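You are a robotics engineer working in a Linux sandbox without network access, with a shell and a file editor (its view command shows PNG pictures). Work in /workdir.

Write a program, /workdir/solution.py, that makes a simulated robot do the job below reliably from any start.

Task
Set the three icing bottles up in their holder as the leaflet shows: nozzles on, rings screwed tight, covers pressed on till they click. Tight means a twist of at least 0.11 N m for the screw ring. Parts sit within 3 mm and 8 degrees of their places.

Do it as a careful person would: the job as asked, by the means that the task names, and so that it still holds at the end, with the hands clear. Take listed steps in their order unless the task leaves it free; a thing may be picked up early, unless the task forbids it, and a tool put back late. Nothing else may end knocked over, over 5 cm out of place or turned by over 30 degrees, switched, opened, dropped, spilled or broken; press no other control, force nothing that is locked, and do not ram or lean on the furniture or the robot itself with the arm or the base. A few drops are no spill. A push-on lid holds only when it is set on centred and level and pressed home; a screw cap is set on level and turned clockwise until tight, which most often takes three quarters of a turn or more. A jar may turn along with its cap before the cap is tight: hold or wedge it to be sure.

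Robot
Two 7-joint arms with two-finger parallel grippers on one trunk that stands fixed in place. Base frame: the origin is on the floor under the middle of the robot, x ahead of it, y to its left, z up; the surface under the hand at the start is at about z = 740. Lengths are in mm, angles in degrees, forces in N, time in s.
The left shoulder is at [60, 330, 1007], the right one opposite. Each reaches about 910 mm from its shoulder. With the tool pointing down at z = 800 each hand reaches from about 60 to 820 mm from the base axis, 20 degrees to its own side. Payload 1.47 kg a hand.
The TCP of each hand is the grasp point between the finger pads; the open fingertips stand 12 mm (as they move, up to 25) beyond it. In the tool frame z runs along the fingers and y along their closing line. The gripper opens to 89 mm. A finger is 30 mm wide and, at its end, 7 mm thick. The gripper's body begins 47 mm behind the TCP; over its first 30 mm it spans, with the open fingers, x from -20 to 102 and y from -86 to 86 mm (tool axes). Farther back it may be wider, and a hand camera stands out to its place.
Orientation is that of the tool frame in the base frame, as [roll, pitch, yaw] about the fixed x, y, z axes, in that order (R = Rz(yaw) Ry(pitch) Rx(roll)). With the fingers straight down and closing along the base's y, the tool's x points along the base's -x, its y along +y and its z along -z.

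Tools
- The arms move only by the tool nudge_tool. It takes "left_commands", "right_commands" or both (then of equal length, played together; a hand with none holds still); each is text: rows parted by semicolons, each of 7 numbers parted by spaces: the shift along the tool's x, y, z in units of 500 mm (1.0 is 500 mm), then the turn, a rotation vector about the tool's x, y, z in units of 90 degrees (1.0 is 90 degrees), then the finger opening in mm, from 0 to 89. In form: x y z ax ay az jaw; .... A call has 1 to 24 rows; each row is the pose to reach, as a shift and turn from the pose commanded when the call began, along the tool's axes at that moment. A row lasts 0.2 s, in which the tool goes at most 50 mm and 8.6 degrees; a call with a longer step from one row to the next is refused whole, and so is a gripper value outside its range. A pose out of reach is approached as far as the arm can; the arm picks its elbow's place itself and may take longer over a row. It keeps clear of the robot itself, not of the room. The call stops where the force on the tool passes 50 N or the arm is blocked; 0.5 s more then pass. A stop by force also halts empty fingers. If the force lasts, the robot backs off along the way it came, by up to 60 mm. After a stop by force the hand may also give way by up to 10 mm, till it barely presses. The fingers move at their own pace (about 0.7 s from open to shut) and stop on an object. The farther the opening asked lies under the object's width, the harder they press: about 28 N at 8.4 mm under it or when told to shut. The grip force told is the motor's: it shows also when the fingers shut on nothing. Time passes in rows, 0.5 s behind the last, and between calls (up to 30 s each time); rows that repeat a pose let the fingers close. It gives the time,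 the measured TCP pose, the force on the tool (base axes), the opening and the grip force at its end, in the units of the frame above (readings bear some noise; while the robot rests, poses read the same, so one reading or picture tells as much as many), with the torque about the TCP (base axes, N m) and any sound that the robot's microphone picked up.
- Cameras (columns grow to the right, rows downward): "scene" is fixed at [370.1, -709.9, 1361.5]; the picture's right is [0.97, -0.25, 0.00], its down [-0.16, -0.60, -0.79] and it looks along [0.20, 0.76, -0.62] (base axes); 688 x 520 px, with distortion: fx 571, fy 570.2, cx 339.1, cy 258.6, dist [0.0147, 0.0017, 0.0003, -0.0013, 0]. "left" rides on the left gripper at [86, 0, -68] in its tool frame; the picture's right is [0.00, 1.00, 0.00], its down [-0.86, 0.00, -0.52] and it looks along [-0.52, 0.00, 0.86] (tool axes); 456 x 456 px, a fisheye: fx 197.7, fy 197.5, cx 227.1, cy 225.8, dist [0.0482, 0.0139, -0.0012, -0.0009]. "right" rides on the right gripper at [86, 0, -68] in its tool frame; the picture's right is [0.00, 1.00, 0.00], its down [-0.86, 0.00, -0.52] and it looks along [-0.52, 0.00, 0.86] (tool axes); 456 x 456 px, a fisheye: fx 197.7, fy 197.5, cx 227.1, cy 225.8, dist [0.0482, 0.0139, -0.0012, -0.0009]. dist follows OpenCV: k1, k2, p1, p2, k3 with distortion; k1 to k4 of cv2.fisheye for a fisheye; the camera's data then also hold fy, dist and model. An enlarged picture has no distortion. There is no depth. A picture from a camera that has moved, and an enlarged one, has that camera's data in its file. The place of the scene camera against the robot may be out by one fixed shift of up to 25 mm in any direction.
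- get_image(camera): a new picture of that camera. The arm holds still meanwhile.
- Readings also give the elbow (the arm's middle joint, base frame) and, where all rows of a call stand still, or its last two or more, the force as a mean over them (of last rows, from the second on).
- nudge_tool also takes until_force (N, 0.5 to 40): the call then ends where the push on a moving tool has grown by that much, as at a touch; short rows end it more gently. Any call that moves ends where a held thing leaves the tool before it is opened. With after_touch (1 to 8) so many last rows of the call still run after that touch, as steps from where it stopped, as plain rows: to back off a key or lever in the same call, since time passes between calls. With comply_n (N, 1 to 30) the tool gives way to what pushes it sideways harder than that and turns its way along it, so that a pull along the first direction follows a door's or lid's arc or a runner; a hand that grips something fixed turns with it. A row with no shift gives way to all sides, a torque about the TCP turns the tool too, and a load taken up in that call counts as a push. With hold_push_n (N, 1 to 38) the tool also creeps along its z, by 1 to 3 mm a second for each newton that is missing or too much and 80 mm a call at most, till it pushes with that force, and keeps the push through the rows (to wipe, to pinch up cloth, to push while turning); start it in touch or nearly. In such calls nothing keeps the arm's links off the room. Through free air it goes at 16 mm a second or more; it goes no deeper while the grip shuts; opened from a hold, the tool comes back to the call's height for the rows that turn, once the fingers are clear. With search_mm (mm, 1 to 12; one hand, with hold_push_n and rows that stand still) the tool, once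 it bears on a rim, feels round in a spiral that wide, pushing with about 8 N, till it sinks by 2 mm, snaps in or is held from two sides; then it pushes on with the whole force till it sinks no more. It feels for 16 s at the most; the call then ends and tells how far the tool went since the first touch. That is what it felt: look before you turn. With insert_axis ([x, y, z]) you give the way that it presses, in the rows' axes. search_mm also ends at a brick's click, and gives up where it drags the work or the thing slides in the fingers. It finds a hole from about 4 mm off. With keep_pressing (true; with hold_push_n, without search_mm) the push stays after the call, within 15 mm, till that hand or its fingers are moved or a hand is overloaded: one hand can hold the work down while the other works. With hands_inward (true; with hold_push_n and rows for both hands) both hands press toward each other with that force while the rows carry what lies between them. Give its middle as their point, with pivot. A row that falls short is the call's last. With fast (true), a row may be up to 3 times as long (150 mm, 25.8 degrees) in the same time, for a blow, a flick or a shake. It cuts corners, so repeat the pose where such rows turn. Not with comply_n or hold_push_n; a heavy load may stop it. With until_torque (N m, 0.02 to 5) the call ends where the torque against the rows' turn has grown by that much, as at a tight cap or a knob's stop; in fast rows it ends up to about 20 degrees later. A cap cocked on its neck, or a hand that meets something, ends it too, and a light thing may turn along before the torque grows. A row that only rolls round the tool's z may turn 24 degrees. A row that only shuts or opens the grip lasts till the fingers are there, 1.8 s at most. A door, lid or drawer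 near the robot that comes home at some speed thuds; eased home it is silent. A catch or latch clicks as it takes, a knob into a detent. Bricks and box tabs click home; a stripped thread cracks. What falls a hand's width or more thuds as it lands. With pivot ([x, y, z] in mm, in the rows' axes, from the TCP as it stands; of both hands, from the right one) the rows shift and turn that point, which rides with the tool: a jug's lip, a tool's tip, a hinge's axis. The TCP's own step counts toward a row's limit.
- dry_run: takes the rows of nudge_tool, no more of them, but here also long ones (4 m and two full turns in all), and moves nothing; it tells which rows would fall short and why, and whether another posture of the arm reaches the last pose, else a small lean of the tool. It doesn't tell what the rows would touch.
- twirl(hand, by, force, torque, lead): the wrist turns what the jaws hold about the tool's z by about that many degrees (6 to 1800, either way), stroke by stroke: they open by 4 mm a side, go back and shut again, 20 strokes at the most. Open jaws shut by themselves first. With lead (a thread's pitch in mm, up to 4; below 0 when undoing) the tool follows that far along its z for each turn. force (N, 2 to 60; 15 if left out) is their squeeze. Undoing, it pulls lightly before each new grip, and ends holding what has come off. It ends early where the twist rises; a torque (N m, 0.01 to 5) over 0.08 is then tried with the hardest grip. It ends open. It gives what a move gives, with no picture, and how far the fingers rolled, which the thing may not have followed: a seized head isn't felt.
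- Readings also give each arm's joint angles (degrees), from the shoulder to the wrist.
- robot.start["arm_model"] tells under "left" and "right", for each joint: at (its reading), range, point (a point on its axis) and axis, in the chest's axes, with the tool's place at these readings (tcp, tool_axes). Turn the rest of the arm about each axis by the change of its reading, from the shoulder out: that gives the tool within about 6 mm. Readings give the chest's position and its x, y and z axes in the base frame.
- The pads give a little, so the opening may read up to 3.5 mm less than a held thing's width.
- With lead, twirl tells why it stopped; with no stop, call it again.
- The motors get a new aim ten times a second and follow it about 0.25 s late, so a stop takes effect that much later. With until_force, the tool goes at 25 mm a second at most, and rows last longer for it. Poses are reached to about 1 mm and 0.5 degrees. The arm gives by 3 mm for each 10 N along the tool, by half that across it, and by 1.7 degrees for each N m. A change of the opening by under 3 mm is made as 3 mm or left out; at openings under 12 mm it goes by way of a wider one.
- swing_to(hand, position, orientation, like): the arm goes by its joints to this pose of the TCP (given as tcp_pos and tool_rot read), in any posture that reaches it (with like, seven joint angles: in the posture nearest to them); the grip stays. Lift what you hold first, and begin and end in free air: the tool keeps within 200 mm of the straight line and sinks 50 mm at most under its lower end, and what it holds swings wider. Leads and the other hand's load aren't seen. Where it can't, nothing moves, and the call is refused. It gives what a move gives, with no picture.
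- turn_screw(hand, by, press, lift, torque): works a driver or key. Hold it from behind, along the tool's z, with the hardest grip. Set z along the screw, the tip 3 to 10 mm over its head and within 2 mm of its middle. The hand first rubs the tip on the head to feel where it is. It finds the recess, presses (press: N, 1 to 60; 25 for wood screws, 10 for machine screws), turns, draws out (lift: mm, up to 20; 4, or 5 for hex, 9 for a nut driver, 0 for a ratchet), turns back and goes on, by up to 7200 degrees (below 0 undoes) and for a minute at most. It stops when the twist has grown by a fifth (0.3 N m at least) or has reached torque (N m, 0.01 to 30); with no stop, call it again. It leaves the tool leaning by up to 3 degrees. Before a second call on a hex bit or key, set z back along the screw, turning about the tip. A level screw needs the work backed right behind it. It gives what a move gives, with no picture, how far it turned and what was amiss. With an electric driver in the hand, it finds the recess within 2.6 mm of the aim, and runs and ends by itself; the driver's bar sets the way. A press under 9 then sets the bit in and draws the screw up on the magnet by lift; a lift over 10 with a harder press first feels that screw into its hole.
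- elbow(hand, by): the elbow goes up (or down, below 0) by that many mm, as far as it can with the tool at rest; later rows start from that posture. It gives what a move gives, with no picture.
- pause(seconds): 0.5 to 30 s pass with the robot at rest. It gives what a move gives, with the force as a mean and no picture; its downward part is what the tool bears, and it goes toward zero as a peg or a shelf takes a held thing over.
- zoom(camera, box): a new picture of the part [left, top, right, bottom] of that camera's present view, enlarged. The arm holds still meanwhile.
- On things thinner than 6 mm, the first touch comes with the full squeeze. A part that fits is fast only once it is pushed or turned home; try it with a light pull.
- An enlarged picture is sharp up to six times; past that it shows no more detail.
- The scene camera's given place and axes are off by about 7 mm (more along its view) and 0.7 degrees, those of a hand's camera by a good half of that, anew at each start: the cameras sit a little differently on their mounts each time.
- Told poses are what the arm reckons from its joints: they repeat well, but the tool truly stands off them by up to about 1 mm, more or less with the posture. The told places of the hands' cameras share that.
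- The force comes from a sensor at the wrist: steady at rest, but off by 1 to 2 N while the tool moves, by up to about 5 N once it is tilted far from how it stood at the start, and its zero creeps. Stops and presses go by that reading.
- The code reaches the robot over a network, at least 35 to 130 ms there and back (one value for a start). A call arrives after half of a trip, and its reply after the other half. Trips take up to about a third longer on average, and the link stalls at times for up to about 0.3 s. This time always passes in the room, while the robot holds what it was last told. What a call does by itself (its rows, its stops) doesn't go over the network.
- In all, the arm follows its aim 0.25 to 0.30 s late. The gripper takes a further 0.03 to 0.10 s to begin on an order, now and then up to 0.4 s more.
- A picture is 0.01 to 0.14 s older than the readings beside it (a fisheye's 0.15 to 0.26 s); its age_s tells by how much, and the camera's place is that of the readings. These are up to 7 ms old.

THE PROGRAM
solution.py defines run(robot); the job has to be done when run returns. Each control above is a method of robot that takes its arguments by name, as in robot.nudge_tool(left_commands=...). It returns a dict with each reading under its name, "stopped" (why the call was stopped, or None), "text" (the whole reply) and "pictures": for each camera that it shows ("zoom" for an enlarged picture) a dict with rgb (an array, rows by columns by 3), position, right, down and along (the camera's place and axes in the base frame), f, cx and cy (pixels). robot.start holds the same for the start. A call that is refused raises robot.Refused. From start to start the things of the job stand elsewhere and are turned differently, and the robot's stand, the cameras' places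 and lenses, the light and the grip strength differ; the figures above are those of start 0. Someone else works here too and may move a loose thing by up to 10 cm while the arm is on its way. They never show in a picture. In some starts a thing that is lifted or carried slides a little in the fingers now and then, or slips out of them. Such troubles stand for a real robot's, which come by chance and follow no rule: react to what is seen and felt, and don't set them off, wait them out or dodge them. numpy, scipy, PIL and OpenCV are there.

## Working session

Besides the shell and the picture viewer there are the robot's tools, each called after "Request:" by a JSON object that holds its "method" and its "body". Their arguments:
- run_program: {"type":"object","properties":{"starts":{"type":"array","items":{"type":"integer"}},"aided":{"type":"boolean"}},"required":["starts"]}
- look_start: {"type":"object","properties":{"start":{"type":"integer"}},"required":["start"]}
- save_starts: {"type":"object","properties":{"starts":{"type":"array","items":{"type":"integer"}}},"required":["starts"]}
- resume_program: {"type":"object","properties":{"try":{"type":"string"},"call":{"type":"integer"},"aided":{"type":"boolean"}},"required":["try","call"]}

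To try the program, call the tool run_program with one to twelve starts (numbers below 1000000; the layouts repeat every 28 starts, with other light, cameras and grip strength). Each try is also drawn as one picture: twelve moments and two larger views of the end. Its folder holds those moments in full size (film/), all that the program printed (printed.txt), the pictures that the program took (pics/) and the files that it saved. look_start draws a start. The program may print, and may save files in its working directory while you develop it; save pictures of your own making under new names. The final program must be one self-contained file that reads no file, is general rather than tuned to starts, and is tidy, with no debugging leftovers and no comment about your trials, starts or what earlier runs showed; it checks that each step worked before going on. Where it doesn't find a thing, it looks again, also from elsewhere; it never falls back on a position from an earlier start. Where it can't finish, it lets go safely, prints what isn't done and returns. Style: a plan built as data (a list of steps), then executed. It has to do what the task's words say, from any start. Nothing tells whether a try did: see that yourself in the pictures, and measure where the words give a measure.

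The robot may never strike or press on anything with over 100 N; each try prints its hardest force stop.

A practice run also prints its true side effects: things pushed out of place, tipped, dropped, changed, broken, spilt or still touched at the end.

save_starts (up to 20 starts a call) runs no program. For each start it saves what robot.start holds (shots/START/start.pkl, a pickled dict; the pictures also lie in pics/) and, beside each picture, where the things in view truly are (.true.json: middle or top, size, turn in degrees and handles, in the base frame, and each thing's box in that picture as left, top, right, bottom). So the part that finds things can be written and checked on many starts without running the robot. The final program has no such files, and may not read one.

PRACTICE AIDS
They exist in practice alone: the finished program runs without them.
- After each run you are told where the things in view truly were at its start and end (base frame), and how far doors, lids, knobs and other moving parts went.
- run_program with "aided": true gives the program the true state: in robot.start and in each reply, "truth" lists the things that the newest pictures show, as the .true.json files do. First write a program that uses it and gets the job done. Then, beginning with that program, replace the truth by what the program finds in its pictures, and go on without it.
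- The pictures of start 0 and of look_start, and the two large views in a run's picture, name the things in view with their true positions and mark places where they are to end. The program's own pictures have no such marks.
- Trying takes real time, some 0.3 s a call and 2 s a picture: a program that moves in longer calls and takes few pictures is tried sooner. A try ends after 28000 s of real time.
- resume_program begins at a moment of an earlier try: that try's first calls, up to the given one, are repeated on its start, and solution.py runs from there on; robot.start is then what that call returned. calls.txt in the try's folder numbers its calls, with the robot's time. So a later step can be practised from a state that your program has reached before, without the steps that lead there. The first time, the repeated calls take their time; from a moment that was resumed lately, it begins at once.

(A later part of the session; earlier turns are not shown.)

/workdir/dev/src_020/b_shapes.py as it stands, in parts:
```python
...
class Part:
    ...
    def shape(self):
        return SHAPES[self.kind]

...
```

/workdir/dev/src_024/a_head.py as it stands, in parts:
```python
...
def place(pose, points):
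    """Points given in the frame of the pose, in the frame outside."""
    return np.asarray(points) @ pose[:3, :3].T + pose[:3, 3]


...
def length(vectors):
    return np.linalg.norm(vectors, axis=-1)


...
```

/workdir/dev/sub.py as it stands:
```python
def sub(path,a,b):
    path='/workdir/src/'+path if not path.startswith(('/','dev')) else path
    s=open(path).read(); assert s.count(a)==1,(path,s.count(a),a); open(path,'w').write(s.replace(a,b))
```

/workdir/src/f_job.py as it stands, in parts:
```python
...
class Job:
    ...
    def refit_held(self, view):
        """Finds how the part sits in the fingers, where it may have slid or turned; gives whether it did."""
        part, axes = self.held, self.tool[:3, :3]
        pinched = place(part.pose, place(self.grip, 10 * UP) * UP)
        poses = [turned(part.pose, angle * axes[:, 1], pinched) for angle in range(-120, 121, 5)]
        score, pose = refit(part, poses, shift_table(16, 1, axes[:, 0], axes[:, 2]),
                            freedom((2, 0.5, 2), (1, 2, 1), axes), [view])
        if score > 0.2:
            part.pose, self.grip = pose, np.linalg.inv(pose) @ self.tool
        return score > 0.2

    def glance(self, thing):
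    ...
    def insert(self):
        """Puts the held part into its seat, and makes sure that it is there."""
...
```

```bash
cd /workdir && cat src/d_plan.py; cat dev/wrap.py; cat dev/build.py
```

```text
# ---------------------------------------------------------------- choosing grips and ways

@dataclass(frozen=True)
class Hold:
    """Where a part is gripped: its width there, and the heights on it that the fingertips reach
    when they come from its top (foot) or from its base (head)."""

    width: float
    foot: float
    head: float = 0.0
    play: float = 14.0

    @property
    def opening(self):
        return self.width + self.play

    def grip(self, lean, beyond=None):
        """The tool's pose in the part's frame. beyond is how far the pads reach past its axis."""
        if beyond is None:
            beyond = np.interp(90 - abs(90 - abs(lean)), (0, 15, 30, 45, 60, 90), (15, 20, 23, 21, 19, 15))
        tool, side = tool_pose((0, 0, 0), 0, lean), (1 if lean >= 0 else -1)
        corners = place(tool, [(x, 0, fingertip(self.width)) for x in (-15, 15)])
        height = self.foot - corners[:, 2].min() if abs(lean) < 115 else self.head - corners[:, 2].max()
        return shifted(tool, (side * (beyond - (side * corners[:, 0]).max()), 0, height))


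HOLDS = {"bottle": Hold(44, 44, 50), "ring": Hold(38, 4, 18), "cover": Hold(33.4, 4, 28),
         **{kind: Hold(21.5, 4, 20) for kind in NOZZLE_OF.values()}}
COLLAR = Hold(27.3, 19.8, play=7)
COVER_TOP = Hold(0, 41.7, play=0)
SPINS = np.array([turn(z=angle) for angle in range(0, 360, 15)])
LINK_RADIUS = 55.0


@dataclass
class Stance:
    """A pose of the tool that an arm can take, with its posture and a cost."""

    hand: str
    pose: np.ndarray
    joints: np.ndarray
    cost: float = 0.0


def park_pose(arm):
    return tool_pose((arm.shoulder[0] + 210, arm.shoulder[1] + 210 * arm.side, 1010), 45 * arm.side)


def from_above(poses):
    """Those tool poses that can take a thing off a table or put it there."""
    return poses[(poses[:, 2, 2] < -0.42) & (np.abs(poses[:, 2, 1]) < 0.3) & (poses[:, 2, 0] > -0.62)]


def flatness(poses):
    """The cost of tool poses that lean so far as to bring the hand close to the table."""
    return 15 * ((poses[:, 2, 2] > -0.64) | (poses[:, 2, 0] < -0.45))


class Planner:
    """Rates poses of the hands among the things on the table."""

    def __init__(self, arms, things):
        self.arms, self.things = arms, things
        self.bounds = np.array([[np.inf, np.inf], [-np.inf, -np.inf]])

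    def standing(self, without=None):
        return [thing for thing in self.things if thing.pose is not None and thing is not without]

    def note_bounds(self):
        """Widens the stretch of table that is known to bear nothing but the things of the job."""
        for thing in self.standing():
            points = thing.points[:, :2]
            self.bounds = np.array([np.minimum(self.bounds[0], points.min(0)),
                                    np.maximum(self.bounds[1], points.max(0))])

    def ceiling(self, without=None):
        """The height above which the way is free."""
        return max([TABLE + 102, *(thing.points[:, 2].max() for thing in self.standing(without))]) + 12

    def surroundings(self, points):
        """How high unknown things may stand under each point: beyond the bounds they are taken to
        rise as steeply as a leaning leaflet."""
        x, y = points[..., 0], points[..., 1]
        sideways = np.maximum(y - self.bounds[1, 1], self.bounds[0, 1] - y)
        return TABLE + (np.maximum(x - self.bounds[1, 0], np.minimum(sideways, x - 330)) - 22) / 0.58

    def gaps(self, hand, points, without):
        """How near each row of points comes to each thing, to the surroundings and to the arms."""
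        gaps = [thing.shape.distance(local(thing.pose, points)) for thing in self.standing(without)]
        gaps.append(0.5 * (points[..., 2] - self.surroundings(points)))
        other = self.arms[HANDS[hand == "left"]]
        ends = other.shoulder[:2], park_pose(other)[:2, 3]
        share = np.clip((points[..., :2] - ends[0]) @ unit(ends[1] - ends[0]), 0, length(ends[1] - ends[0]))
        gaps.append(length(points[..., :2] - ends[0] - share[..., None] * unit(ends[1] - ends[0])) - 130)
        gaps.append(length(points[..., :2] - self.arms[hand].shoulder[:2]) - 85)
        return np.array([gap.min(-1) for gap in gaps])

    def links(self, hand, joints):
        """Middles of balls that cover the wrist and the forearm."""
        tools, points, _ = self.arms[hand].forward(joints)
        wrist = [tools[:, :3, 3] - depth * tools[:, :3, 2] for depth in (185, 247)]
        forearm = [points[:, 5] + share * (points[:, 3] - points[:, 5]) for share in (0, 0.15, 0.3)]
        return np.stack(wrist + forearm, 1)

    def link_gaps(self, hand, joints, without):
        links = self.links(hand, joints)
        return np.vstack([self.gaps(hand, links, without), links[..., 2].min(1) - TABLE]) - LINK_RADIUS

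    def arm_clear(self, hand, pose, joints, without):
        """Whether the arm, going on from this posture, gets to the pose and keeps off everything."""
        joints, reached = self.arms[hand].inverse([pose], [joints], 14)
        return reached[0] and self.link_gaps(hand, joints, without).min() > 0

    def lifts(self, hand, poses, joints, hang, without):
        """How far each pose must rise for the arm, and what hangs below the TCP, to be above all."""
        corners = np.vstack(hand_solids(OPEN) + hand_solids(20)).reshape(-1, 3)
        lowest = np.minimum((poses[:, 2, :3] @ corners.T).min(1), -hang) + poses[:, 2, 3]
        lowest = np.minimum(lowest, self.links(hand, joints)[..., 2].min(1) - LINK_RADIUS)
        return self.ceiling(without) - lowest

    def rate(self, hand, poses, opening, hang=0.0, without=None):
        """The cost of each pose (infinite where it can't be had) and the posture for it."""
        arm, costs, joints = self.arms[hand], np.full(len(poses), np.inf), np.zeros((len(poses), 7))
        cloud, tips = hand_points(opening)
        points = np.einsum("nij,pj->npi", poses[:, :3, :3], cloud) + poses[:, None, :3, 3]
        gaps = np.vstack([self.gaps(hand, points, without), points[:, ~tips, 2].min(1) - TABLE - 8])
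        free = np.flatnonzero((gaps.min(0) > 2) & (points[:, tips, 2].min(1) > TABLE + 2.4))
        if not len(free):
            return costs, joints
        poses = poses[free]
        joints[free], reached = arm.inverse(poses)
        link_gaps = self.link_gaps(hand, joints[free], without)
        raised = poses.copy()
        raised[:, 2, 3] += np.maximum(self.lifts(hand, poses, joints[free], hang, without), 0)
        upper, reached_above = arm.inverse(raised, joints[free], 14)
        stretch = np.max([length(arm.forward(q)[1][:, 5] - arm.shoulder) for q in (joints[free], upper)], 0)
        cost = (8 * np.exp(-gaps[:, free] / 7).sum(0) + 8 * np.exp(-np.maximum(link_gaps, 0) / 20).sum(0)
                + 8 * np.exp((stretch - arm.span) / 18) + (joints[free, 6] / 130) ** 4 + (joints[free, 4] / 110) ** 4
                + (np.minimum(joints[free, 5] - 20, 0) / 45) ** 2 + (np.maximum(joints[free, 5] - 110, 0) / 30) ** 2
                + (np.maximum(joints[free, 3] - 145, 0) / 20) ** 2)
        sound = (reached & reached_above & (link_gaps.min(0) > 5) & (stretch < arm.span - 5)
                 & (np.abs(joints[free, 6]) < 162) & (np.abs(upper - joints[free]).max(1) < 70))
        costs[free[sound]] = cost[sound]
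        return costs, joints

    def best(self, hand, poses, opening, hang=0.0, without=None, extra=0.0):
        """The cheapest of the poses; its cost is infinite if none will do."""
        if not len(poses):
            return Stance(hand, None, None, np.inf)
        costs, joints = self.rate(hand, poses, opening, hang, without)
        index = (costs + extra).argmin()
        return Stance(hand, poses[index], joints[index], (costs + extra)[index])

    def putting(self, hand, part, grip, goal):
        """How to put the gripped part at the goal; grip is the tool's pose in the part's frame."""
        poses, bottom = goal @ SPINS @ grip, place(goal, part.shape.hull)[:, 2].min()
        on_table = bottom < TABLE + 1 or tilt_of(goal) > 10
        poses = from_above(poses) if on_table else poses
        hang = (poses[:, 2, 3] - bottom).max(initial=0)
        return self.best(hand, poses, HOLDS[part.kind].opening, hang, part, on_table * flatness(poses))

    def transfer(self, part, goal):
        """The best way to take the part such that the same grip puts it at the goal."""
        hold, raised = HOLDS[part.kind], part.points[:, 2].min() > TABLE + 20
        reaches = (15, 12, 9, 6) if raised or part.lying or replace(part, pose=goal).lying else (None,)
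        best = Stance(None, None, None, np.inf)
        for lean in range(-168, 181, 12):
            sets = [part.pose @ SPINS @ hold.grip(lean, beyond) for beyond in reaches]
            sets = sets if raised else [from_above(poses) for poses in sets]
            poses = np.vstack(sets)
            if not len(poses) or (goal @ SPINS @ hold.grip(lean))[:, 2, 2].min() > 0.25:
                continue
            shallow = np.repeat([(15 - (beyond or 15)) ** 2 / 20 for beyond in reaches], [len(s) for s in sets])
            awkward = shallow + flatness(poses) + 8 + np.abs(poses[:, 2, :3]) @ (5, 8, -8)
            for hand in HANDS:
                taking = self.best(hand, poses, hold.opening, poses[0, 2, 3] - part.points[:, 2].min(), extra=awkward)
                if taking.cost < best.cost:
                    taking.cost += self.putting(hand, part, np.linalg.inv(part.pose) @ taking.pose, goal).cost
                    best = min(best, taking, key=lambda stance: stance.cost)
        return best

    def shortfall(self, points, margin, without):
        """How far each row of points must rise to pass over all that is within the margin of it."""
        floor = np.maximum(self.surroundings(points), TABLE)
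        for thing in self.standing(without):
            level = points * (1, 1, 0) + thing.middle[2] * UP
            near = thing.shape.distance(local(thing.pose, level)) < margin
            floor[near] = np.maximum(floor[near], thing.points[:, 2].max())
        return (floor - points[..., 2]).max(-1)

    def low_way(self, start, end, part):
        """Poses for carrying a part from over one stance to over another, no higher than what lies
        between them needs; None if the arm can't follow them."""
        arm, ends = self.arms[start.hand], np.array([start.pose[:3, 3], end.pose[:3, 3]])
        count = int(max(length(ends[1] - ends[0]) / 25, np.abs(end.joints - start.joints).max() / 6)) + 3
        joints = np.linspace(start.joints, end.joints, count)
        poses = arm.forward(joints)[0]
        poses[:, :3, 3], poses[0], poses[-1] = np.linspace(*ends, count), start.pose, end.pose
        cloud = np.vstack([hand_points(HOLDS[part.kind].width)[0], local(start.pose, part.points)])
        points = np.einsum("nij,pj->npi", poses[:, :3, :3], cloud) + poses[:, None, :3, 3]
        links = self.links(start.hand, arm.inverse(poses, joints, 8)[0]) - LINK_RADIUS * UP
        heights = poses[:, 2, 3] + 18 + np.maximum(self.shortfall(points, 22, part),
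                                                   self.shortfall(links, LINK_RADIUS + 15, part))
        heights[[0, -1]] = np.maximum(heights[[0, -1]], ends[:, 2])
        heights = np.minimum(np.maximum.accumulate(heights), np.maximum.accumulate(heights[::-1])[::-1])
        poses[:, 2, 3] = (heights - 25 * np.abs(np.subtract.outer(range(count), range(count)))).max(1)
        joints, reached = arm.inverse(poses, joints)
        clear = self.link_gaps(start.hand, joints, part).min() > 0
        return list(poses) if reached.all() and clear and np.abs(np.diff(joints, axis=0)).max() < 20 else None

    def free_spots(self, part, count):
        """Places in easy reach of both arms where there is most room on the table."""
        grid = table_grid(TABLE + 10)[::3, ::3].reshape(-1, 3)
        grid = grid[(grid[:, :2] > self.bounds[0] + 30).all(1) & (grid[:, :2] < self.bounds[1] - 30).all(1)]
        room = np.min([thing.shape.distance(local(thing.pose, grid)) for thing in self.standing(part)], 0)
        worth = np.minimum(room, part.shape.size + 55) - 0.12 * length(grid[:, :2] - (470, 0))
        worth[room < part.shape.size + 10] = -np.inf
        for _ in range(count):
            if np.isfinite(worth.max()):
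                spot = grid[worth.argmax()]
                worth[length(grid - spot) < 90] = -np.inf
                yield spot - 10 * UP

    def stopovers(self, part, spot, rests):
        for rest in rests:
            for heading in range(0, 360, 45) if rest[0] % 180 else [0]:
                yield resting_pose(part.shape, rest, spot, heading)

    def refuges(self, hand, part, grip):
        """Poses in which the gripped part can be put on the table, one for each free place. Those in
        which it stays come first, then those from which it tips over."""
        tipping = [(tilt, 6 - place(turn(y=tilt), part.shape.hull)[:, 2].min()) for tilt in range(15, 180, 25)]
        for rests, spot in product((part.shape.rests, tipping), list(self.free_spots(part, 5))):
            yield from islice((goal for goal in self.stopovers(part, spot, rests)
                               if np.isfinite(self.putting(hand, part, grip, goal).cost)), 1)

    def route(self, part, goal):
        """How to take the part and where to put it next: the goal, or else a place on the table
        from which the goal is in easy reach. None if there is no such way."""
        direct = self.transfer(part, goal)
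        best, origin = (direct.cost, direct, goal), part.pose
        rests = [rest for rest in part.shape.rests if rest[0] <= tilt_of(origin) + 20 and rest[0] < 180]
        for spot in self.free_spots(part, 3):
            if best[0] < 30:
                break
            for stopover in self.stopovers(part, spot, rests):
                first = self.transfer(part, stopover)
                if first.cost + 10 < best[0]:
                    part.pose = stopover
                    total = first.cost + self.transfer(part, goal).cost
                    part.pose = origin
                    best = min(best, (total, first, stopover), key=lambda way: way[0])
        return best[1:] if np.isfinite(best[0]) else None

    def outlets(self, part):
        """The headings in which a part can slide, each with the cost of the best place that way, by its
        room and its reach, and the steps till there."""
        for heading in range(0, 360, 10):
            steps = np.outer(range(0, 301, 20), turn(z=heading)[:3, 0])
            room = np.min([thing.shape.distance(local(thing.pose, part.points + steps[:, None])).min(1)
                           for thing in self.standing(part)], 0)
            ends = (part.middle + steps)[:, :2]
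            far = np.min([length(ends - arm.shoulder[:2]) for arm in self.arms.values()], 0)
            costs = length(steps) / 20 + np.maximum(35 - room, 0) + np.maximum(far - 650, 0) / 3
            good = ((np.minimum.accumulate(room) > min(room[0], 4) - 2) & (length(steps) > 30)
                    & (ends > self.bounds[0] + 15).all(1) & (ends < self.bounds[1] - 15).all(1))
            if good.any():
                last = np.where(good, costs, np.inf).argmin()
                yield heading, costs[last], steps[:last + 1]

    def pushing(self, part):
        """How the shut fingers can push a part into the open: the stance behind it, and the shift."""
        hull, ways = part.points, []
        for (heading, cost, steps), side, lean, offset in product(self.outlets(part), range(0, 360, 45),
                                                                  range(-12, 49, 12), (-8, 0, 8)):
            lane = pose_of((*part.middle[:2], hull[:, 2].min() + 4)) @ turn(z=heading)
            body, tool = local(lane, hull), tool_pose((0, 0, 0), side, lean)
            tip = place(tool, fingertip(0) * UP)
            fingers = place(tool, hand_points(0)[0])
            bottom = fingers[:, 2].min()
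            front = fingers[fingers[:, 2] < bottom + body[:, 2].max() + 10, 0].max()
            start = lane @ shifted(tool, (body[:, 0].min() - front - 5, offset - tip[1], -bottom))
            ways.append((cost + abs(offset) / 2 + abs(lean) / 12 + 6 * (side % 90 > 0) + 4 * (side % 180 == 0),
                         start, steps))
        offers = []
        for hand in HANDS if ways else ():
            costs, joints = self.rate(hand, np.array([start for _, start, _ in ways]), 0)
            offers += [(Stance(hand, start, posture, cost + extra), steps)
                       for cost, posture, (extra, start, steps) in zip(costs, joints, ways) if np.isfinite(cost)]
        for stance, steps in sorted(offers, key=lambda offer: offer[0].cost):
            poses = np.array([shifted(stance.pose, step) for step in steps])
            if np.isfinite(self.rate(stance.hand, poses, 0, without=part)[0]).all():
                return stance, steps[-1] + 5 * unit(steps[-1])
        part.missed_at.append(part.middle)
        raise Trouble(f"no arm can bring the {part} to its place")

    def sweep(self, ring, hold):
        """The widest turn that a hand can give the ring: the stance it begins in, and its angle."""
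        best, headings = (0, None), np.arange(360, -360, -10)
        upright = pose_of(ring.pose[:3, 3])
        for lean, hand in product((0, 15, 25, 35, 45), HANDS):
            poses = np.array([upright @ turn(z=heading) @ hold.grip(lean) for heading in headings[:36]])
            costs, joints = self.rate(hand, poses, hold.opening, without=ring)
            for first in np.flatnonzero(np.isfinite(costs)):
                last = first
                while (last - first < 35 and np.isfinite(costs[(last + 1) % 36])
                       and np.abs(joints[(last + 1) % 36] - joints[last % 36]).max() < 25):
                    last += 1
                    arc = np.arange(first, last + 1) % 36
                    worth = min(last - first, 32 if lean == 0 else 10) / (costs[arc].max() + 10)
                    if worth > best[0] and last - first >= 3:
                        best = (worth, Stance(hand, poses[first], joints[first], costs[first]), 10 * (last - first))
        if not best[0]:
            raise Trouble(f"no arm can turn the {ring}")
        return best[1:]



# ======== dev only ========
import pickle as _pk, time as _tm, traceback as _tb
RESUME = __RESUME__
STOP_AT = __STOP__
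_log = open("log.txt", "w", buffering=1)
_G = dict(n=0, t=0.0, depth=0, looks=0, job=None, truth=None, cmd={})
def _L(*a): print("  " * _G["depth"] + " ".join(str(x) for x in a), file=_log)
def _r(v, n=1): return np.round(np.asarray(v, float), n).tolist()
_ORDER = [("holder", "wooden"), ("bottle", "red"), ("round", "red"), ("bottle", "blue"), ("star", "blue"), ("bottle", "green"), ("grass", "green"),
          ("ring", "red"), ("cover", "red"), ("ring", "blue"), ("cover", "blue"), ("ring", "green"), ("cover", "green")]
def _true_near(part):
    key = {"holder": "holder", "bottle": "icing bottle", "ring": "screw ring", "cover": "nozzle cover"}.get(part.kind, part.kind + " nozzle")
    th = [t for t in (_G["truth"] or []) if key in t["name"]]
    if not th or part.pose is None: return ""
    t = min(th, key=lambda t: length(np.array(t["centre"]) - part.middle))
    return f"err={_r(part.middle - t['centre'])} ttilt={t.get('tilt')}"
class _Robot:
    def __init__(s, robot): s._r = robot; s.start = robot.start; s.Refused = robot.Refused
    def __getattr__(s, name):
        def f(**k):
            try: r = getattr(s._r, name)(**k)
            except s.Refused as e:
                _L("REFUSED", name, e, k); raise
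            _G["n"] += 1; _G["t"] = r.get("time", _G["t"])
            if "truth" in r: _G["truth"] = r["truth"]
            h = k.get("hand") or ("left" if "left_commands" in k else "right" if "right_commands" in k else None)
            if h:
                rows = k.get(h + "_commands", "")
                last = [float(v) for v in rows.split(";")[-1].split()] if rows else None
                opt = {a: b for a, b in k.items() if not a.endswith("commands") and a not in ("hand", "position", "orientation", "like", "insert_axis")}
                _L(f"#{_G['n']} {_G['t']:.1f} {name[:5]} {h[0]}", f"n={rows.count(';') + 1} d={_r(np.array(last[:3]) * 500)} a={_r(np.array(last[3:6]) * 90)} j={last[6]:.0f}" if rows else f"to={_r(k['position'])} like={[round(v) for v in k['like']]}", opt or "",
                   "p=", r[h + "_tcp_pos"], r[h + "_tool_rot"], "F=", r[h + "_ft_force"], "T=", r[h + "_wrist_torque"], "w=", r[h + "_grip_width"], r[h + "_finger_force"], "q=", [round(v) for v in r[h + "_joint angles"]],
                   ("STOP " + r["stopped"][:90]) if r.get("stopped") else "", ("HEARD " + str(r["heard"])) if r.get("heard") else "")
                if "search_mm" in k: _L("TEXT", r["text"][:400].replace("\n", " | "), {a: b for a, b in r.items() if not a.startswith(("left_", "right_", "chest", "text", "truth", "pictures"))})
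            return r
        return f
def _state(job):
    rig = job.rig
    return dict(parts=[(p.pose, p.mounted, p.fastened, p.missed_at, p.sunk, p.lost_at) for p in job.planner.things], bounds=job.planner.bounds, corr=rig.corrections, jaws=rig.jaws,
                held=job.planner.things.index(job.held) if job.held else None, grip=job.grip, hand=job.hand, flags=(job.surveys, job.surveyed, job.inspected),
                state={k: v for k, v in rig.state.items() if k != "pictures"}, start=_G["start"], n=_G["n"], unloaded=rig.unloaded)
def _restore(job, d):
    for p, v in zip(job.planner.things, d["parts"]): p.pose, p.mounted, p.fastened, p.missed_at, p.sunk, p.lost_at = (*v, None)[:6]
    job.planner.bounds = d["bounds"]; job.rig.jaws = d["jaws"]; job.rig.state.update(d["state"]); job.rig.unloaded = np.ravel(d["unloaded"])[:3]
    for h in HANDS: job.rig.corrections[h][:] = d["corr"][h]
    job.held = None if d["held"] is None else job.planner.things[d["held"]]; job.grip = d["grip"]; job.hand = d["hand"]
    job.surveys, job.surveyed, job.inspected = d["flags"]
class _Stop(BaseException): pass
def _trace(cls, name, after=None, save=False, quiet=False):
    old = getattr(cls, name)
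    def f(self, *a, **k):
        if save and _G["depth"] == 0:
            _pk.dump(_state(self), open(f"state{_G['n']:04d}.pkl", "wb"))
            if STOP_AT and STOP_AT in f"{name} {a[0] if a else ''}": raise _Stop
        label = f"{name}({', '.join(str(x) for x in a if isinstance(x, (Part, int, float)) and (name != 'refind' or isinstance(x, Part)))})"
        if not quiet: _L(("== " if _G["depth"] == 0 else "") + label, f"[call {_G['n']}, t={_G['t']:.0f}]" if _G["depth"] == 0 else "")
        before = a[0].pose if a and isinstance(a[0], Part) else self.held.pose if getattr(self, "held", None) else None
        _G["depth"] += 1
        try: out = old(self, *a, **k)
        except Trouble as e:
            _L("TROUBLE in", label, e, _G.get("like") if quiet else ""); raise
        finally: _G["depth"] -= 1
        if after: _L("->", label, after(self, a, out, before))
        return out
    setattr(cls, name, f)
_support = support
def support(*a, **k):
    v = _support(*a, **k); _G["like"] = round(float(v), 2); return v
_refit = refit
def refit(*a):
    v = _refit(*a); _G["like"] = round(float(v[0]), 2); return v
_look = Rig.look
def _look2(self, hand, point, radius):
    v = _look(self, hand, point, radius); _G["looks"] += 1; _G["view"] = v
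    pic = dict(self.reply["pictures"]["zoom"]); pic["rgb"] = cv2.imencode(".png", pic["rgb"])[1]
    _pk.dump(dict(pic=pic, hand=hand, aim=point, pose=self.pose(hand), w=self.read(hand, "grip_width"), job=_state(_G["job"]), truth=_G["truth"]), open(f"view{_G['n']:04d}.pkl", "wb"))
    _L(f"#{_G['n']} look {hand[0]} r={radius:.0f} px={v.pixel:.2f} age={pic.get('age_s')}")
    return v
Rig.look = _look2
for _n in ("mount", "screw", "press", "inspect", "take_stock", "withdraw"): _trace(Job, _n, save=True)
_trace(Job, "survey", save=True, after=lambda s, a, o, b: "".join(f"\n      {p} {None if p.pose is None else (_r(p.middle), round(tilt_of(p.pose)))} m={p.mounted} {_true_near(p)}" for p in s.planner.things))
_trace(Job, "take", after=lambda s, a, o, b: f"{_true_near(a[0])} tilt={tilt_of(a[0].pose):.1f} corr={_r(s.rig.corrections[s.hand][:3, 3])}")
_trace(Planner, "low_way", quiet=True, after=lambda s, a, o, b: o and [round(p[2, 3]) for p in o[::3]])
_trace(Planner, "arm_clear", quiet=True, after=lambda s, a, o, b: o)
for _n in ("let_go", "insert", "lay_down", "shove", "release", "park", "carry", "track_down"): _trace(Job, _n)
_trace(Job, "settle", after=lambda s, a, o, b: o, quiet=True)
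_trace(Job, "stroke", after=lambda s, a, o, b: f"torque {o:.3f}", quiet=True)
_trace(Planner, "pushing", quiet=True, after=lambda s, a, o, b: f"{o[0].hand} cost={o[0].cost:.0f} lean={180 - tilt_of(o[0].pose):.0f} shift={_r(o[1])}")
_trace(Job, "perches", quiet=True, after=lambda s, a, o, b: f"{o} mounted={a[0].mounted} like={_G['like']} tilt={o and _r(tilt_of(a[0].pose))} {_true_near(a[0])}")
_trace(Job, "reach", after=lambda s, a, o, b: f"high by {o:.1f}")
_trace(Job, "lower", after=lambda s, a, o, b: f"gap {o:.1f}", quiet=True)
_trace(Job, "click_home", after=lambda s, a, o, b: a[0].fastened, quiet=True)
_trace(Job, "refind", quiet=True, after=lambda s, a, o, b: f"like={_G['like']} moved={_r(a[0].pose[:3, 3] - b[:3, 3])} {_true_near(a[0])}")
_trace(Job, "sits", quiet=True, after=lambda s, a, o, b: f"{o} like={_G['like']} off={o and _r(a[0].pose[:3, 3] - s.seat(a[0])[:3, 3])} {_true_near(a[0])}")
_trace(Job, "refit_held", quiet=True, after=lambda s, a, o, b: f"sup={support(s.held.shape, s.held.pose, [a[0]]):.2f} moved={_r(s.held.pose[:3, 3] - b[:3, 3])} tool={_r((s.held.middle - place(b, s.held.shape.middle)) @ s.tool[:3, :3])} turn={_r(rotvec_between(b, s.held.pose) @ s.tool[:3, :3])} {_true_near(s.held)}")
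_trace(Planner, "route", quiet=True, after=lambda s, a, o, b: o and f"{o[0].hand} cost={o[0].cost:.0f} lean={180 - tilt_of(o[0].pose):.0f} direct={o[1] is a[1]}")
_trace(Planner, "sweep", quiet=True, after=lambda s, a, o, b: f"{o[0].hand} cost={o[0].cost:.0f} lean={180 - tilt_of(o[0].pose):.0f} angle={o[1]}")
_init = Job.__init__
def _init2(self, robot):
    _G["job"] = self
    if RESUME:
        d = _pk.load(open(RESUME, "rb")); now = robot.start; robot.start = _G["start"] = d["start"]; _G["n"] = d["n"]
        _init(self, robot); _restore(self, d); self.rig.state.update({k: v for k, v in now.items() if k != "pictures"})
    else:
        st = dict(robot.start); st["pictures"] = {h: {**st["pictures"][h], "rgb": [0] * len(st["pictures"][h]["rgb"])} for h in HANDS}; _G["start"] = st
        _init(self, robot)
Job.__init__ = _init2
_run = run
def run(robot):
    t = _tm.time()
    try: _run(_Robot(robot))
    except _Stop: _L("stopped as asked")
    except Exception: _L(_tb.format_exc()); raise
    finally: _L(f"END calls={_G['n']} sim={_G['t']:.0f} real={_tm.time() - t:.0f}")
"""build.py [final] [resume=PATH] [stop=TEXT] [extra=FILE]"""
import sys,glob
a=dict((x.split('=',1)+[True])[:2] for x in sys.argv[1:])
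s=''.join(open(f).read() for f in sorted(glob.glob('/workdir/src/[a-z]_*.py')))
if 'final' not in a:
    if 'extra' in a: s+='\n\n'+open(a['extra']).read()
    s+=open('/workdir/dev/wrap.py').read().replace('__RESUME__',repr(a.get('resume'))).replace('__STOP__',repr(a.get('stop')))
open('/workdir/solution.py','w').write(s); compile(s,'s','exec'); print(len(s.splitlines()),'lines')
```

```bash
cd /workdir && cat src/b_shapes.py
```

```text
# ---------------------------------------------------------------- shapes

def along_path(corners, spacing):
    """Evenly spread points on a polyline, with its direction there."""
    points, directions = [], []
    for a, b in zip(corners[:-1], corners[1:]):
        count = max(1, round(length(b - a) / spacing))
        points += [a + (b - a) * (i + 0.5) / count for i in range(count)]
        directions += [(b - a) / count] * count
    return np.array(points), np.array(directions)


def circle(radius, height, spacing, centre=(0.0, 0.0)):
    angles = np.linspace(0, 2 * np.pi, max(8, round(2 * np.pi * radius / spacing)) + 1)
    corners = np.column_stack([centre[0] + radius * np.cos(angles), centre[1] + radius * np.sin(angles),
                               np.full(len(angles), height)])
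    return corners[:-1], np.cross(UP, corners[:-1] - (*centre, height)) * angles[1]


def revolve(profile, angles):
    """The points of a profile of (radius, height), turned about z by the angles (radians)."""
    return np.column_stack([profile[:, 0] * np.cos(angles), profile[:, 0] * np.sin(angles), profile[:, 1]])


class Round:
    """A solid of revolution, from profiles of (radius, height).

    rims are the circles that show as edges, paint is the stretch of heights that bears its colour, spout
    tells whether that colour shows at its top too, rests are the ways it can lie on a table, as (tilt,
    height of its origin), the usual one first.
    """

    def __init__(self, outside, bore, rims, paint, rests, spout=False):
        self.outside, self.bore = np.array(outside, float), np.array(bore, float)
        self.paint, self.rests, self.spout = paint, rests, spout
        self.radius, self.height = self.outside.max(0)
        self.middle = np.array([0, 0, self.height / 2])
        self.size = np.hypot(self.radius, self.height / 2)
        wall, slope = along_path(self.outside, 2.5)
        self.wall, self.slope = wall[slope[:, 1] > 0.1], slope[slope[:, 1] > 0.1]
        self.rims = [np.vstack(v) for v in zip(*(circle(r, h, 3.0) for r, h in rims))]
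        self.hull = np.vstack([circle(r, h, 5.0)[0] for r, h in self.outside])

    def radius_at(self, heights):
        return np.interp(heights, self.outside[:, 1], self.outside[:, 0], -1, -1)

    def contains(self, points):
        radius, height = length(points[..., :2]), points[..., 2]
        bore = np.interp(height, self.bore[:, 1], self.bore[:, 0], -1, -1)
        return (radius < self.radius_at(height) - 0.3) & (radius > bore + 0.3)

    def distance(self, points):
        """About how far the points lie outside."""
        height = np.clip(points[..., 2], 0.01, self.height - 0.01)
        widest = np.maximum.accumulate(self.outside[::-1, 0])[::-1]
        out = length(points[..., :2]) - np.interp(height, self.outside[:, 1], widest)
        return outside_by(np.stack([out, np.abs(points[..., 2] - self.height / 2) - self.height / 2], -1))

    def edges(self, eye):
        """Points and steps of the outline and the rims, for an eye at this place."""
        radius, height = self.wall.T
        cosine = (radius + self.slope[:, 0] / self.slope[:, 1] * (eye[2] - height)) / length(eye[:2])
        grazed = np.abs(cosine) < 1
        points, steps = [self.rims[0]], [self.rims[1]]
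        for side in (-1, 1):
            angles = np.arctan2(eye[1], eye[0]) + side * np.arccos(cosine[grazed])
            points.append(revolve(self.wall[grazed], angles))
            steps.append(revolve(self.slope[grazed], angles))
        return np.vstack(points), np.vstack(steps)

    def painted(self, eye):
        """The coloured patches on the side of the eye, as points."""
        wall = self.wall[(self.wall[:, 1] > self.paint[0]) & (self.wall[:, 1] < self.paint[1])] - (1.0, 0)
        side = np.vstack([revolve(wall, np.arctan2(eye[1], eye[0]) + a) for a in (-0.8, -0.3, 0.3, 0.8)])
        return [side, circle(2, self.height, 1)[0]] if self.spout else [side]


class Pile:
    """Parts that stand on one another, as one shape in the frame of one of them."""

    def __init__(self, parts, frame):
        self.pieces = [(part.shape, local(frame.pose, part.pose[:3, 3])) for part in parts]
        hull = np.vstack([shape.hull + origin for shape, origin in self.pieces])
        self.middle = (hull.min(0) + hull.max(0)) / 2
        self.size = length(hull - self.middle).max()

    def contains(self, points):
        return np.any([shape.contains(points - origin) for shape, origin in self.pieces], 0)

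    def edges(self, eye):
        edges = [(*shape.edges(eye - origin), origin) for shape, origin in self.pieces]
        return np.vstack([points + origin for points, _, origin in edges]), np.vstack([edge[1] for edge in edges])


class Holder:
    """The block with three holes and a colour tag beside each; its origin is on the table."""

    half = np.array([127.5, 42.5, 15.0])
    middle = np.array([0.0, 0.0, 15.0])
    size = length(half)
    holes = {"red": np.array([-85.0, 0, 6]), "blue": np.array([0.0, 0, 6]), "green": np.array([85.0, 0, 6])}
    tag = np.array([0.0, -33.5, 24.0])
    top_spots = np.array([(x, y, 30.0) for x, y in product(np.linspace(-112, 112, 9), (-28, 0, 28))])

    def __init__(self):
        square = np.array([[-1, -1, 0], [1, -1, 0], [1, 1, 0], [-1, 1, 0], [-1, -1, 0]], float)
        lines = [along_path(square * self.half + (0, 0, height), 7.0) for height in (0.8, 29.3)]
        for hole in self.holes.values():
            lines.append(along_path(square * (18, 5.5, 0) + hole + self.tag, 5.0))
            lines.append(circle(22.8, 29.4, 5.0, hole[:2]))
        self.rims = [np.vstack(v) for v in zip(*lines)]
        self.hull = self.rims[0]

    def contains(self, points):
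        from_hole = np.hypot((points[..., 0] + 42.5) % 85 - 42.5, points[..., 1])
        return (self.distance(points) < -0.3) & ((from_hole > 23.1) | (points[..., 2] < 5.5))

    def distance(self, points):
        return outside_by(np.abs(points - self.middle) - self.half)

    def edges(self, eye):
        return self.rims


def outside_by(excess):
    """The signed distance from a box, given how far each coordinate exceeds it."""
    return length(np.maximum(excess, 0)) + np.minimum(excess.max(-1), 0)


def nozzle_shape(tip, rims, lying):
    return Round(outside=[(13, 0), (13, 1.2), (10.75, 1.2), (10.75, 12), tip], bore=[(9.7, 0), (8, 8)],
                 rims=[(13, 0.5), (9.7, 0), *rims], paint=(3, 26), rests=[(0, 0), (lying, 12.7)])


SHAPES = {
    "holder": Holder(),
    "bottle": Round(outside=[(19.5, 0), (21.8, 2.5), (21.9, 68), (15.7, 74.3), (13.5, 74.3), (13.5, 91.3),
                             (8, 92), (8, 97), (5.7, 102)],
                    bore=[(0, -2), (0, -1)],
                    rims=[(19.5, 0), (21.8, 2.5), (21.8, 64), (22, 68), (15.7, 74.3), (13.4, 91.3), (4.4, 102.2)],
                    paint=(28, 60), rests=[(0, 0), (90, 22)], spout=True),
    "round": nozzle_shape((2.6, 36), [(10.75, 1.5), (1.8, 36)], 104),
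    "star": nozzle_shape((4.6, 37), [(10.75, 1.5)], 103),
    "grass": nozzle_shape((6.7, 32.5), [(6.7, 32.5)], 101),
    "ring": Round(outside=[(18.9, 0), (18.9, 19), (13.6, 19), (13.6, 24.2), (12.8, 25)],
                  bore=[(14.4, 0), (14.4, 16), (11.5, 16), (11.5, 25)],
                  rims=[(18.9, 0.4), (18.8, 19), (13.6, 24.2), (11.5, 25), (14.6, 0.4), (11.6, 16)],
                  paint=(2, 18), rests=[(0, 0), (90, 19), (180, 25)]),
    "cover": Round(outside=[(16.25, 0), (16.65, 9), (13.8, 40), (11.7, 41.7)],
                   bore=[(14.7, 0), (13.7, 1), (13.6, 7), (11, 39)],
                   rims=[(16.25, 0), (14.7, 0), (13.9, 1.15), (13.8, 40), (11.7, 41.7)],
                   paint=(3, 38), rests=[(96, 17.6), (0, 0), (180, 41.7)]),
}
OPEN = 89.0


@dataclass(eq=False)
class Part:
    """A thing of the job. colour tells the bottle that it belongs to, tint how it looks, sunk how far
    fastening has drawn it down."""

    kind: str
    colour: str
    tint: str
    pose: np.ndarray = None
    mounted: bool = False
    fastened: bool = False
    sunk: float = 0.0
    lost_at: np.ndarray = None
    missed_at: list = field(default_factory=list)
    shape: object = None

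    def __post_init__(self):
        self.shape = self.shape or SHAPES[self.kind]

    @property
    def middle(self):
        return place(self.pose, self.shape.middle)

    @property
    def points(self):
        return place(self.pose, self.shape.hull)

    @property
    def lying(self):
        return 20 < tilt_of(self.pose) < 160

    @property
    def plausibility(self):
        """A lost part is likeliest to lie near where it was lost, and in its usual way."""
        strayed = 0 if self.lost_at is None else length(self.middle[:2] - self.lost_at[:2])
        usual = abs(tilt_of(self.pose) - self.shape.rests[0][0]) < 20
        return max(1 - strayed / 800, 0.6) * (1 if usual else 0.9)

    def lose(self):
        self.lost_at = self.lost_at if self.pose is None else self.middle
        self.pose, self.mounted = None, False

    def misses_near(self, point):
        """How often it was looked for in vain about there."""
        return sum(length(point - missed) < 15 for missed in self.missed_at)

    def __str__(self):
        return f"{self.kind} nozzle" if self.kind in NOZZLE_OF.values() else f"{self.colour} {self.kind}"


def resting_pose(shape, rest, spot, heading):
    """The pose of a shape that lies on a level surface with its middle over a spot of it."""
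    pose = turn(z=heading) @ turn(y=rest[0])
    return shifted(pose, spot - (*place(pose, shape.middle)[:2], -rest[1]))


def fingertip(width):
    """How far the fingertips stand beyond the TCP at this opening."""
    return np.interp(width, (0, 21, 44, 66, OPEN), (25, 24.5, 23, 19, 12))


def hand_solids(width):
    """The hand as convex solids in the tool frame, each from two rectangles (x, x, y, y, z)."""
    tip, pad, knuckle = fingertip(width), width / 2, 54 + 0.3 * width
    finger = [((-15, 15, pad, pad + 7, tip), (-15, 15, pad, pad + 13, tip - 9)),
              ((-15, 15, pad, pad + 13, tip - 9), (-15, 15, pad, pad + 14, tip - 40)),
              ((-14, 14, pad + 3, pad + 22, tip - 36), (-20, 20, 8, knuckle, -60))]
    mirrored = [tuple((a, b, -d, -c, z) for a, b, c, d, z in ends) for ends in finger]
    body = [((-25, 25, -45, 45, -47), (-30, 30, -52, 52, -85))]
    behind = [((-30, 30, -52, 52, -85), (-38, 38, -52, 52, -150)),
              ((-58, -35, -16, 16, -77), (-58, -35, -16, 16, -122)),
              ((72, 102, -16, 16, -60), (30, 102, -16, 16, -100))]
    return [np.array([[(x, y, z) for x, y in product((a, b), (c, d))] for a, b, c, d, z in ends], float)
            for ends in finger + mirrored + body + behind]


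def hand_points(width):
    """Points spread through the hand, and which of them belong to the fingertips."""
    clouds = []
    for index, solid in enumerate(hand_solids(width)):
        counts = 2 + (np.ptp(solid.reshape(-1, 3), axis=0) / (12 if index < 6 else 26)).astype(int)
        shares = [np.linspace((1, 0), (0, 1), count) for count in counts]
        clouds.append(np.einsum("ia,jb,kc,cabd->ijkd", *shares, solid.reshape(2, 2, 2, 3)).reshape(-1, 3))
    points = np.vstack(clouds)
    return points, points[:, 2] > fingertip(width) - 30
```

```bash
cd /workdir && cat > /tmp/ed.py <<'EOF'
import sys; sys.path.insert(0,'/workdir/dev')
from sub import sub
sub('f_job.py','''        """Finds how the part sits in the fingers, where it may have slid or turned; gives whether it did."""
''','''        """Finds how the part sits in the fingers, where it may have slid or turned; gives whether it was
        made out. The fingers hide much of it, so less will do if it is where it was."""
''')
sub('f_job.py','''        if score > 0.2:
            part.pose, self.grip = pose, np.linalg.inv(pose) @ self.tool
        return score > 0.2
''','''        unmoved = length(place(pose, part.shape.hull) - part.points).max() < 2.5
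        if made_out := score > (0.12 if unmoved else 0.2):
            part.pose, self.grip = pose, np.linalg.inv(pose) @ self.tool
        return made_out
''')
EOF
python3 /tmp/ed.py && python3 dev/build.py && rm -rf dev/src_028 && cp -r src dev/src_028 && ls runs | tail -5; df -h /workdir | tail -1
```

```text
1879 lines
027_start97
027_start98
027_start99
028_start100
029_start100
/dev/vda        252G  9.0G   73G  12% /
```

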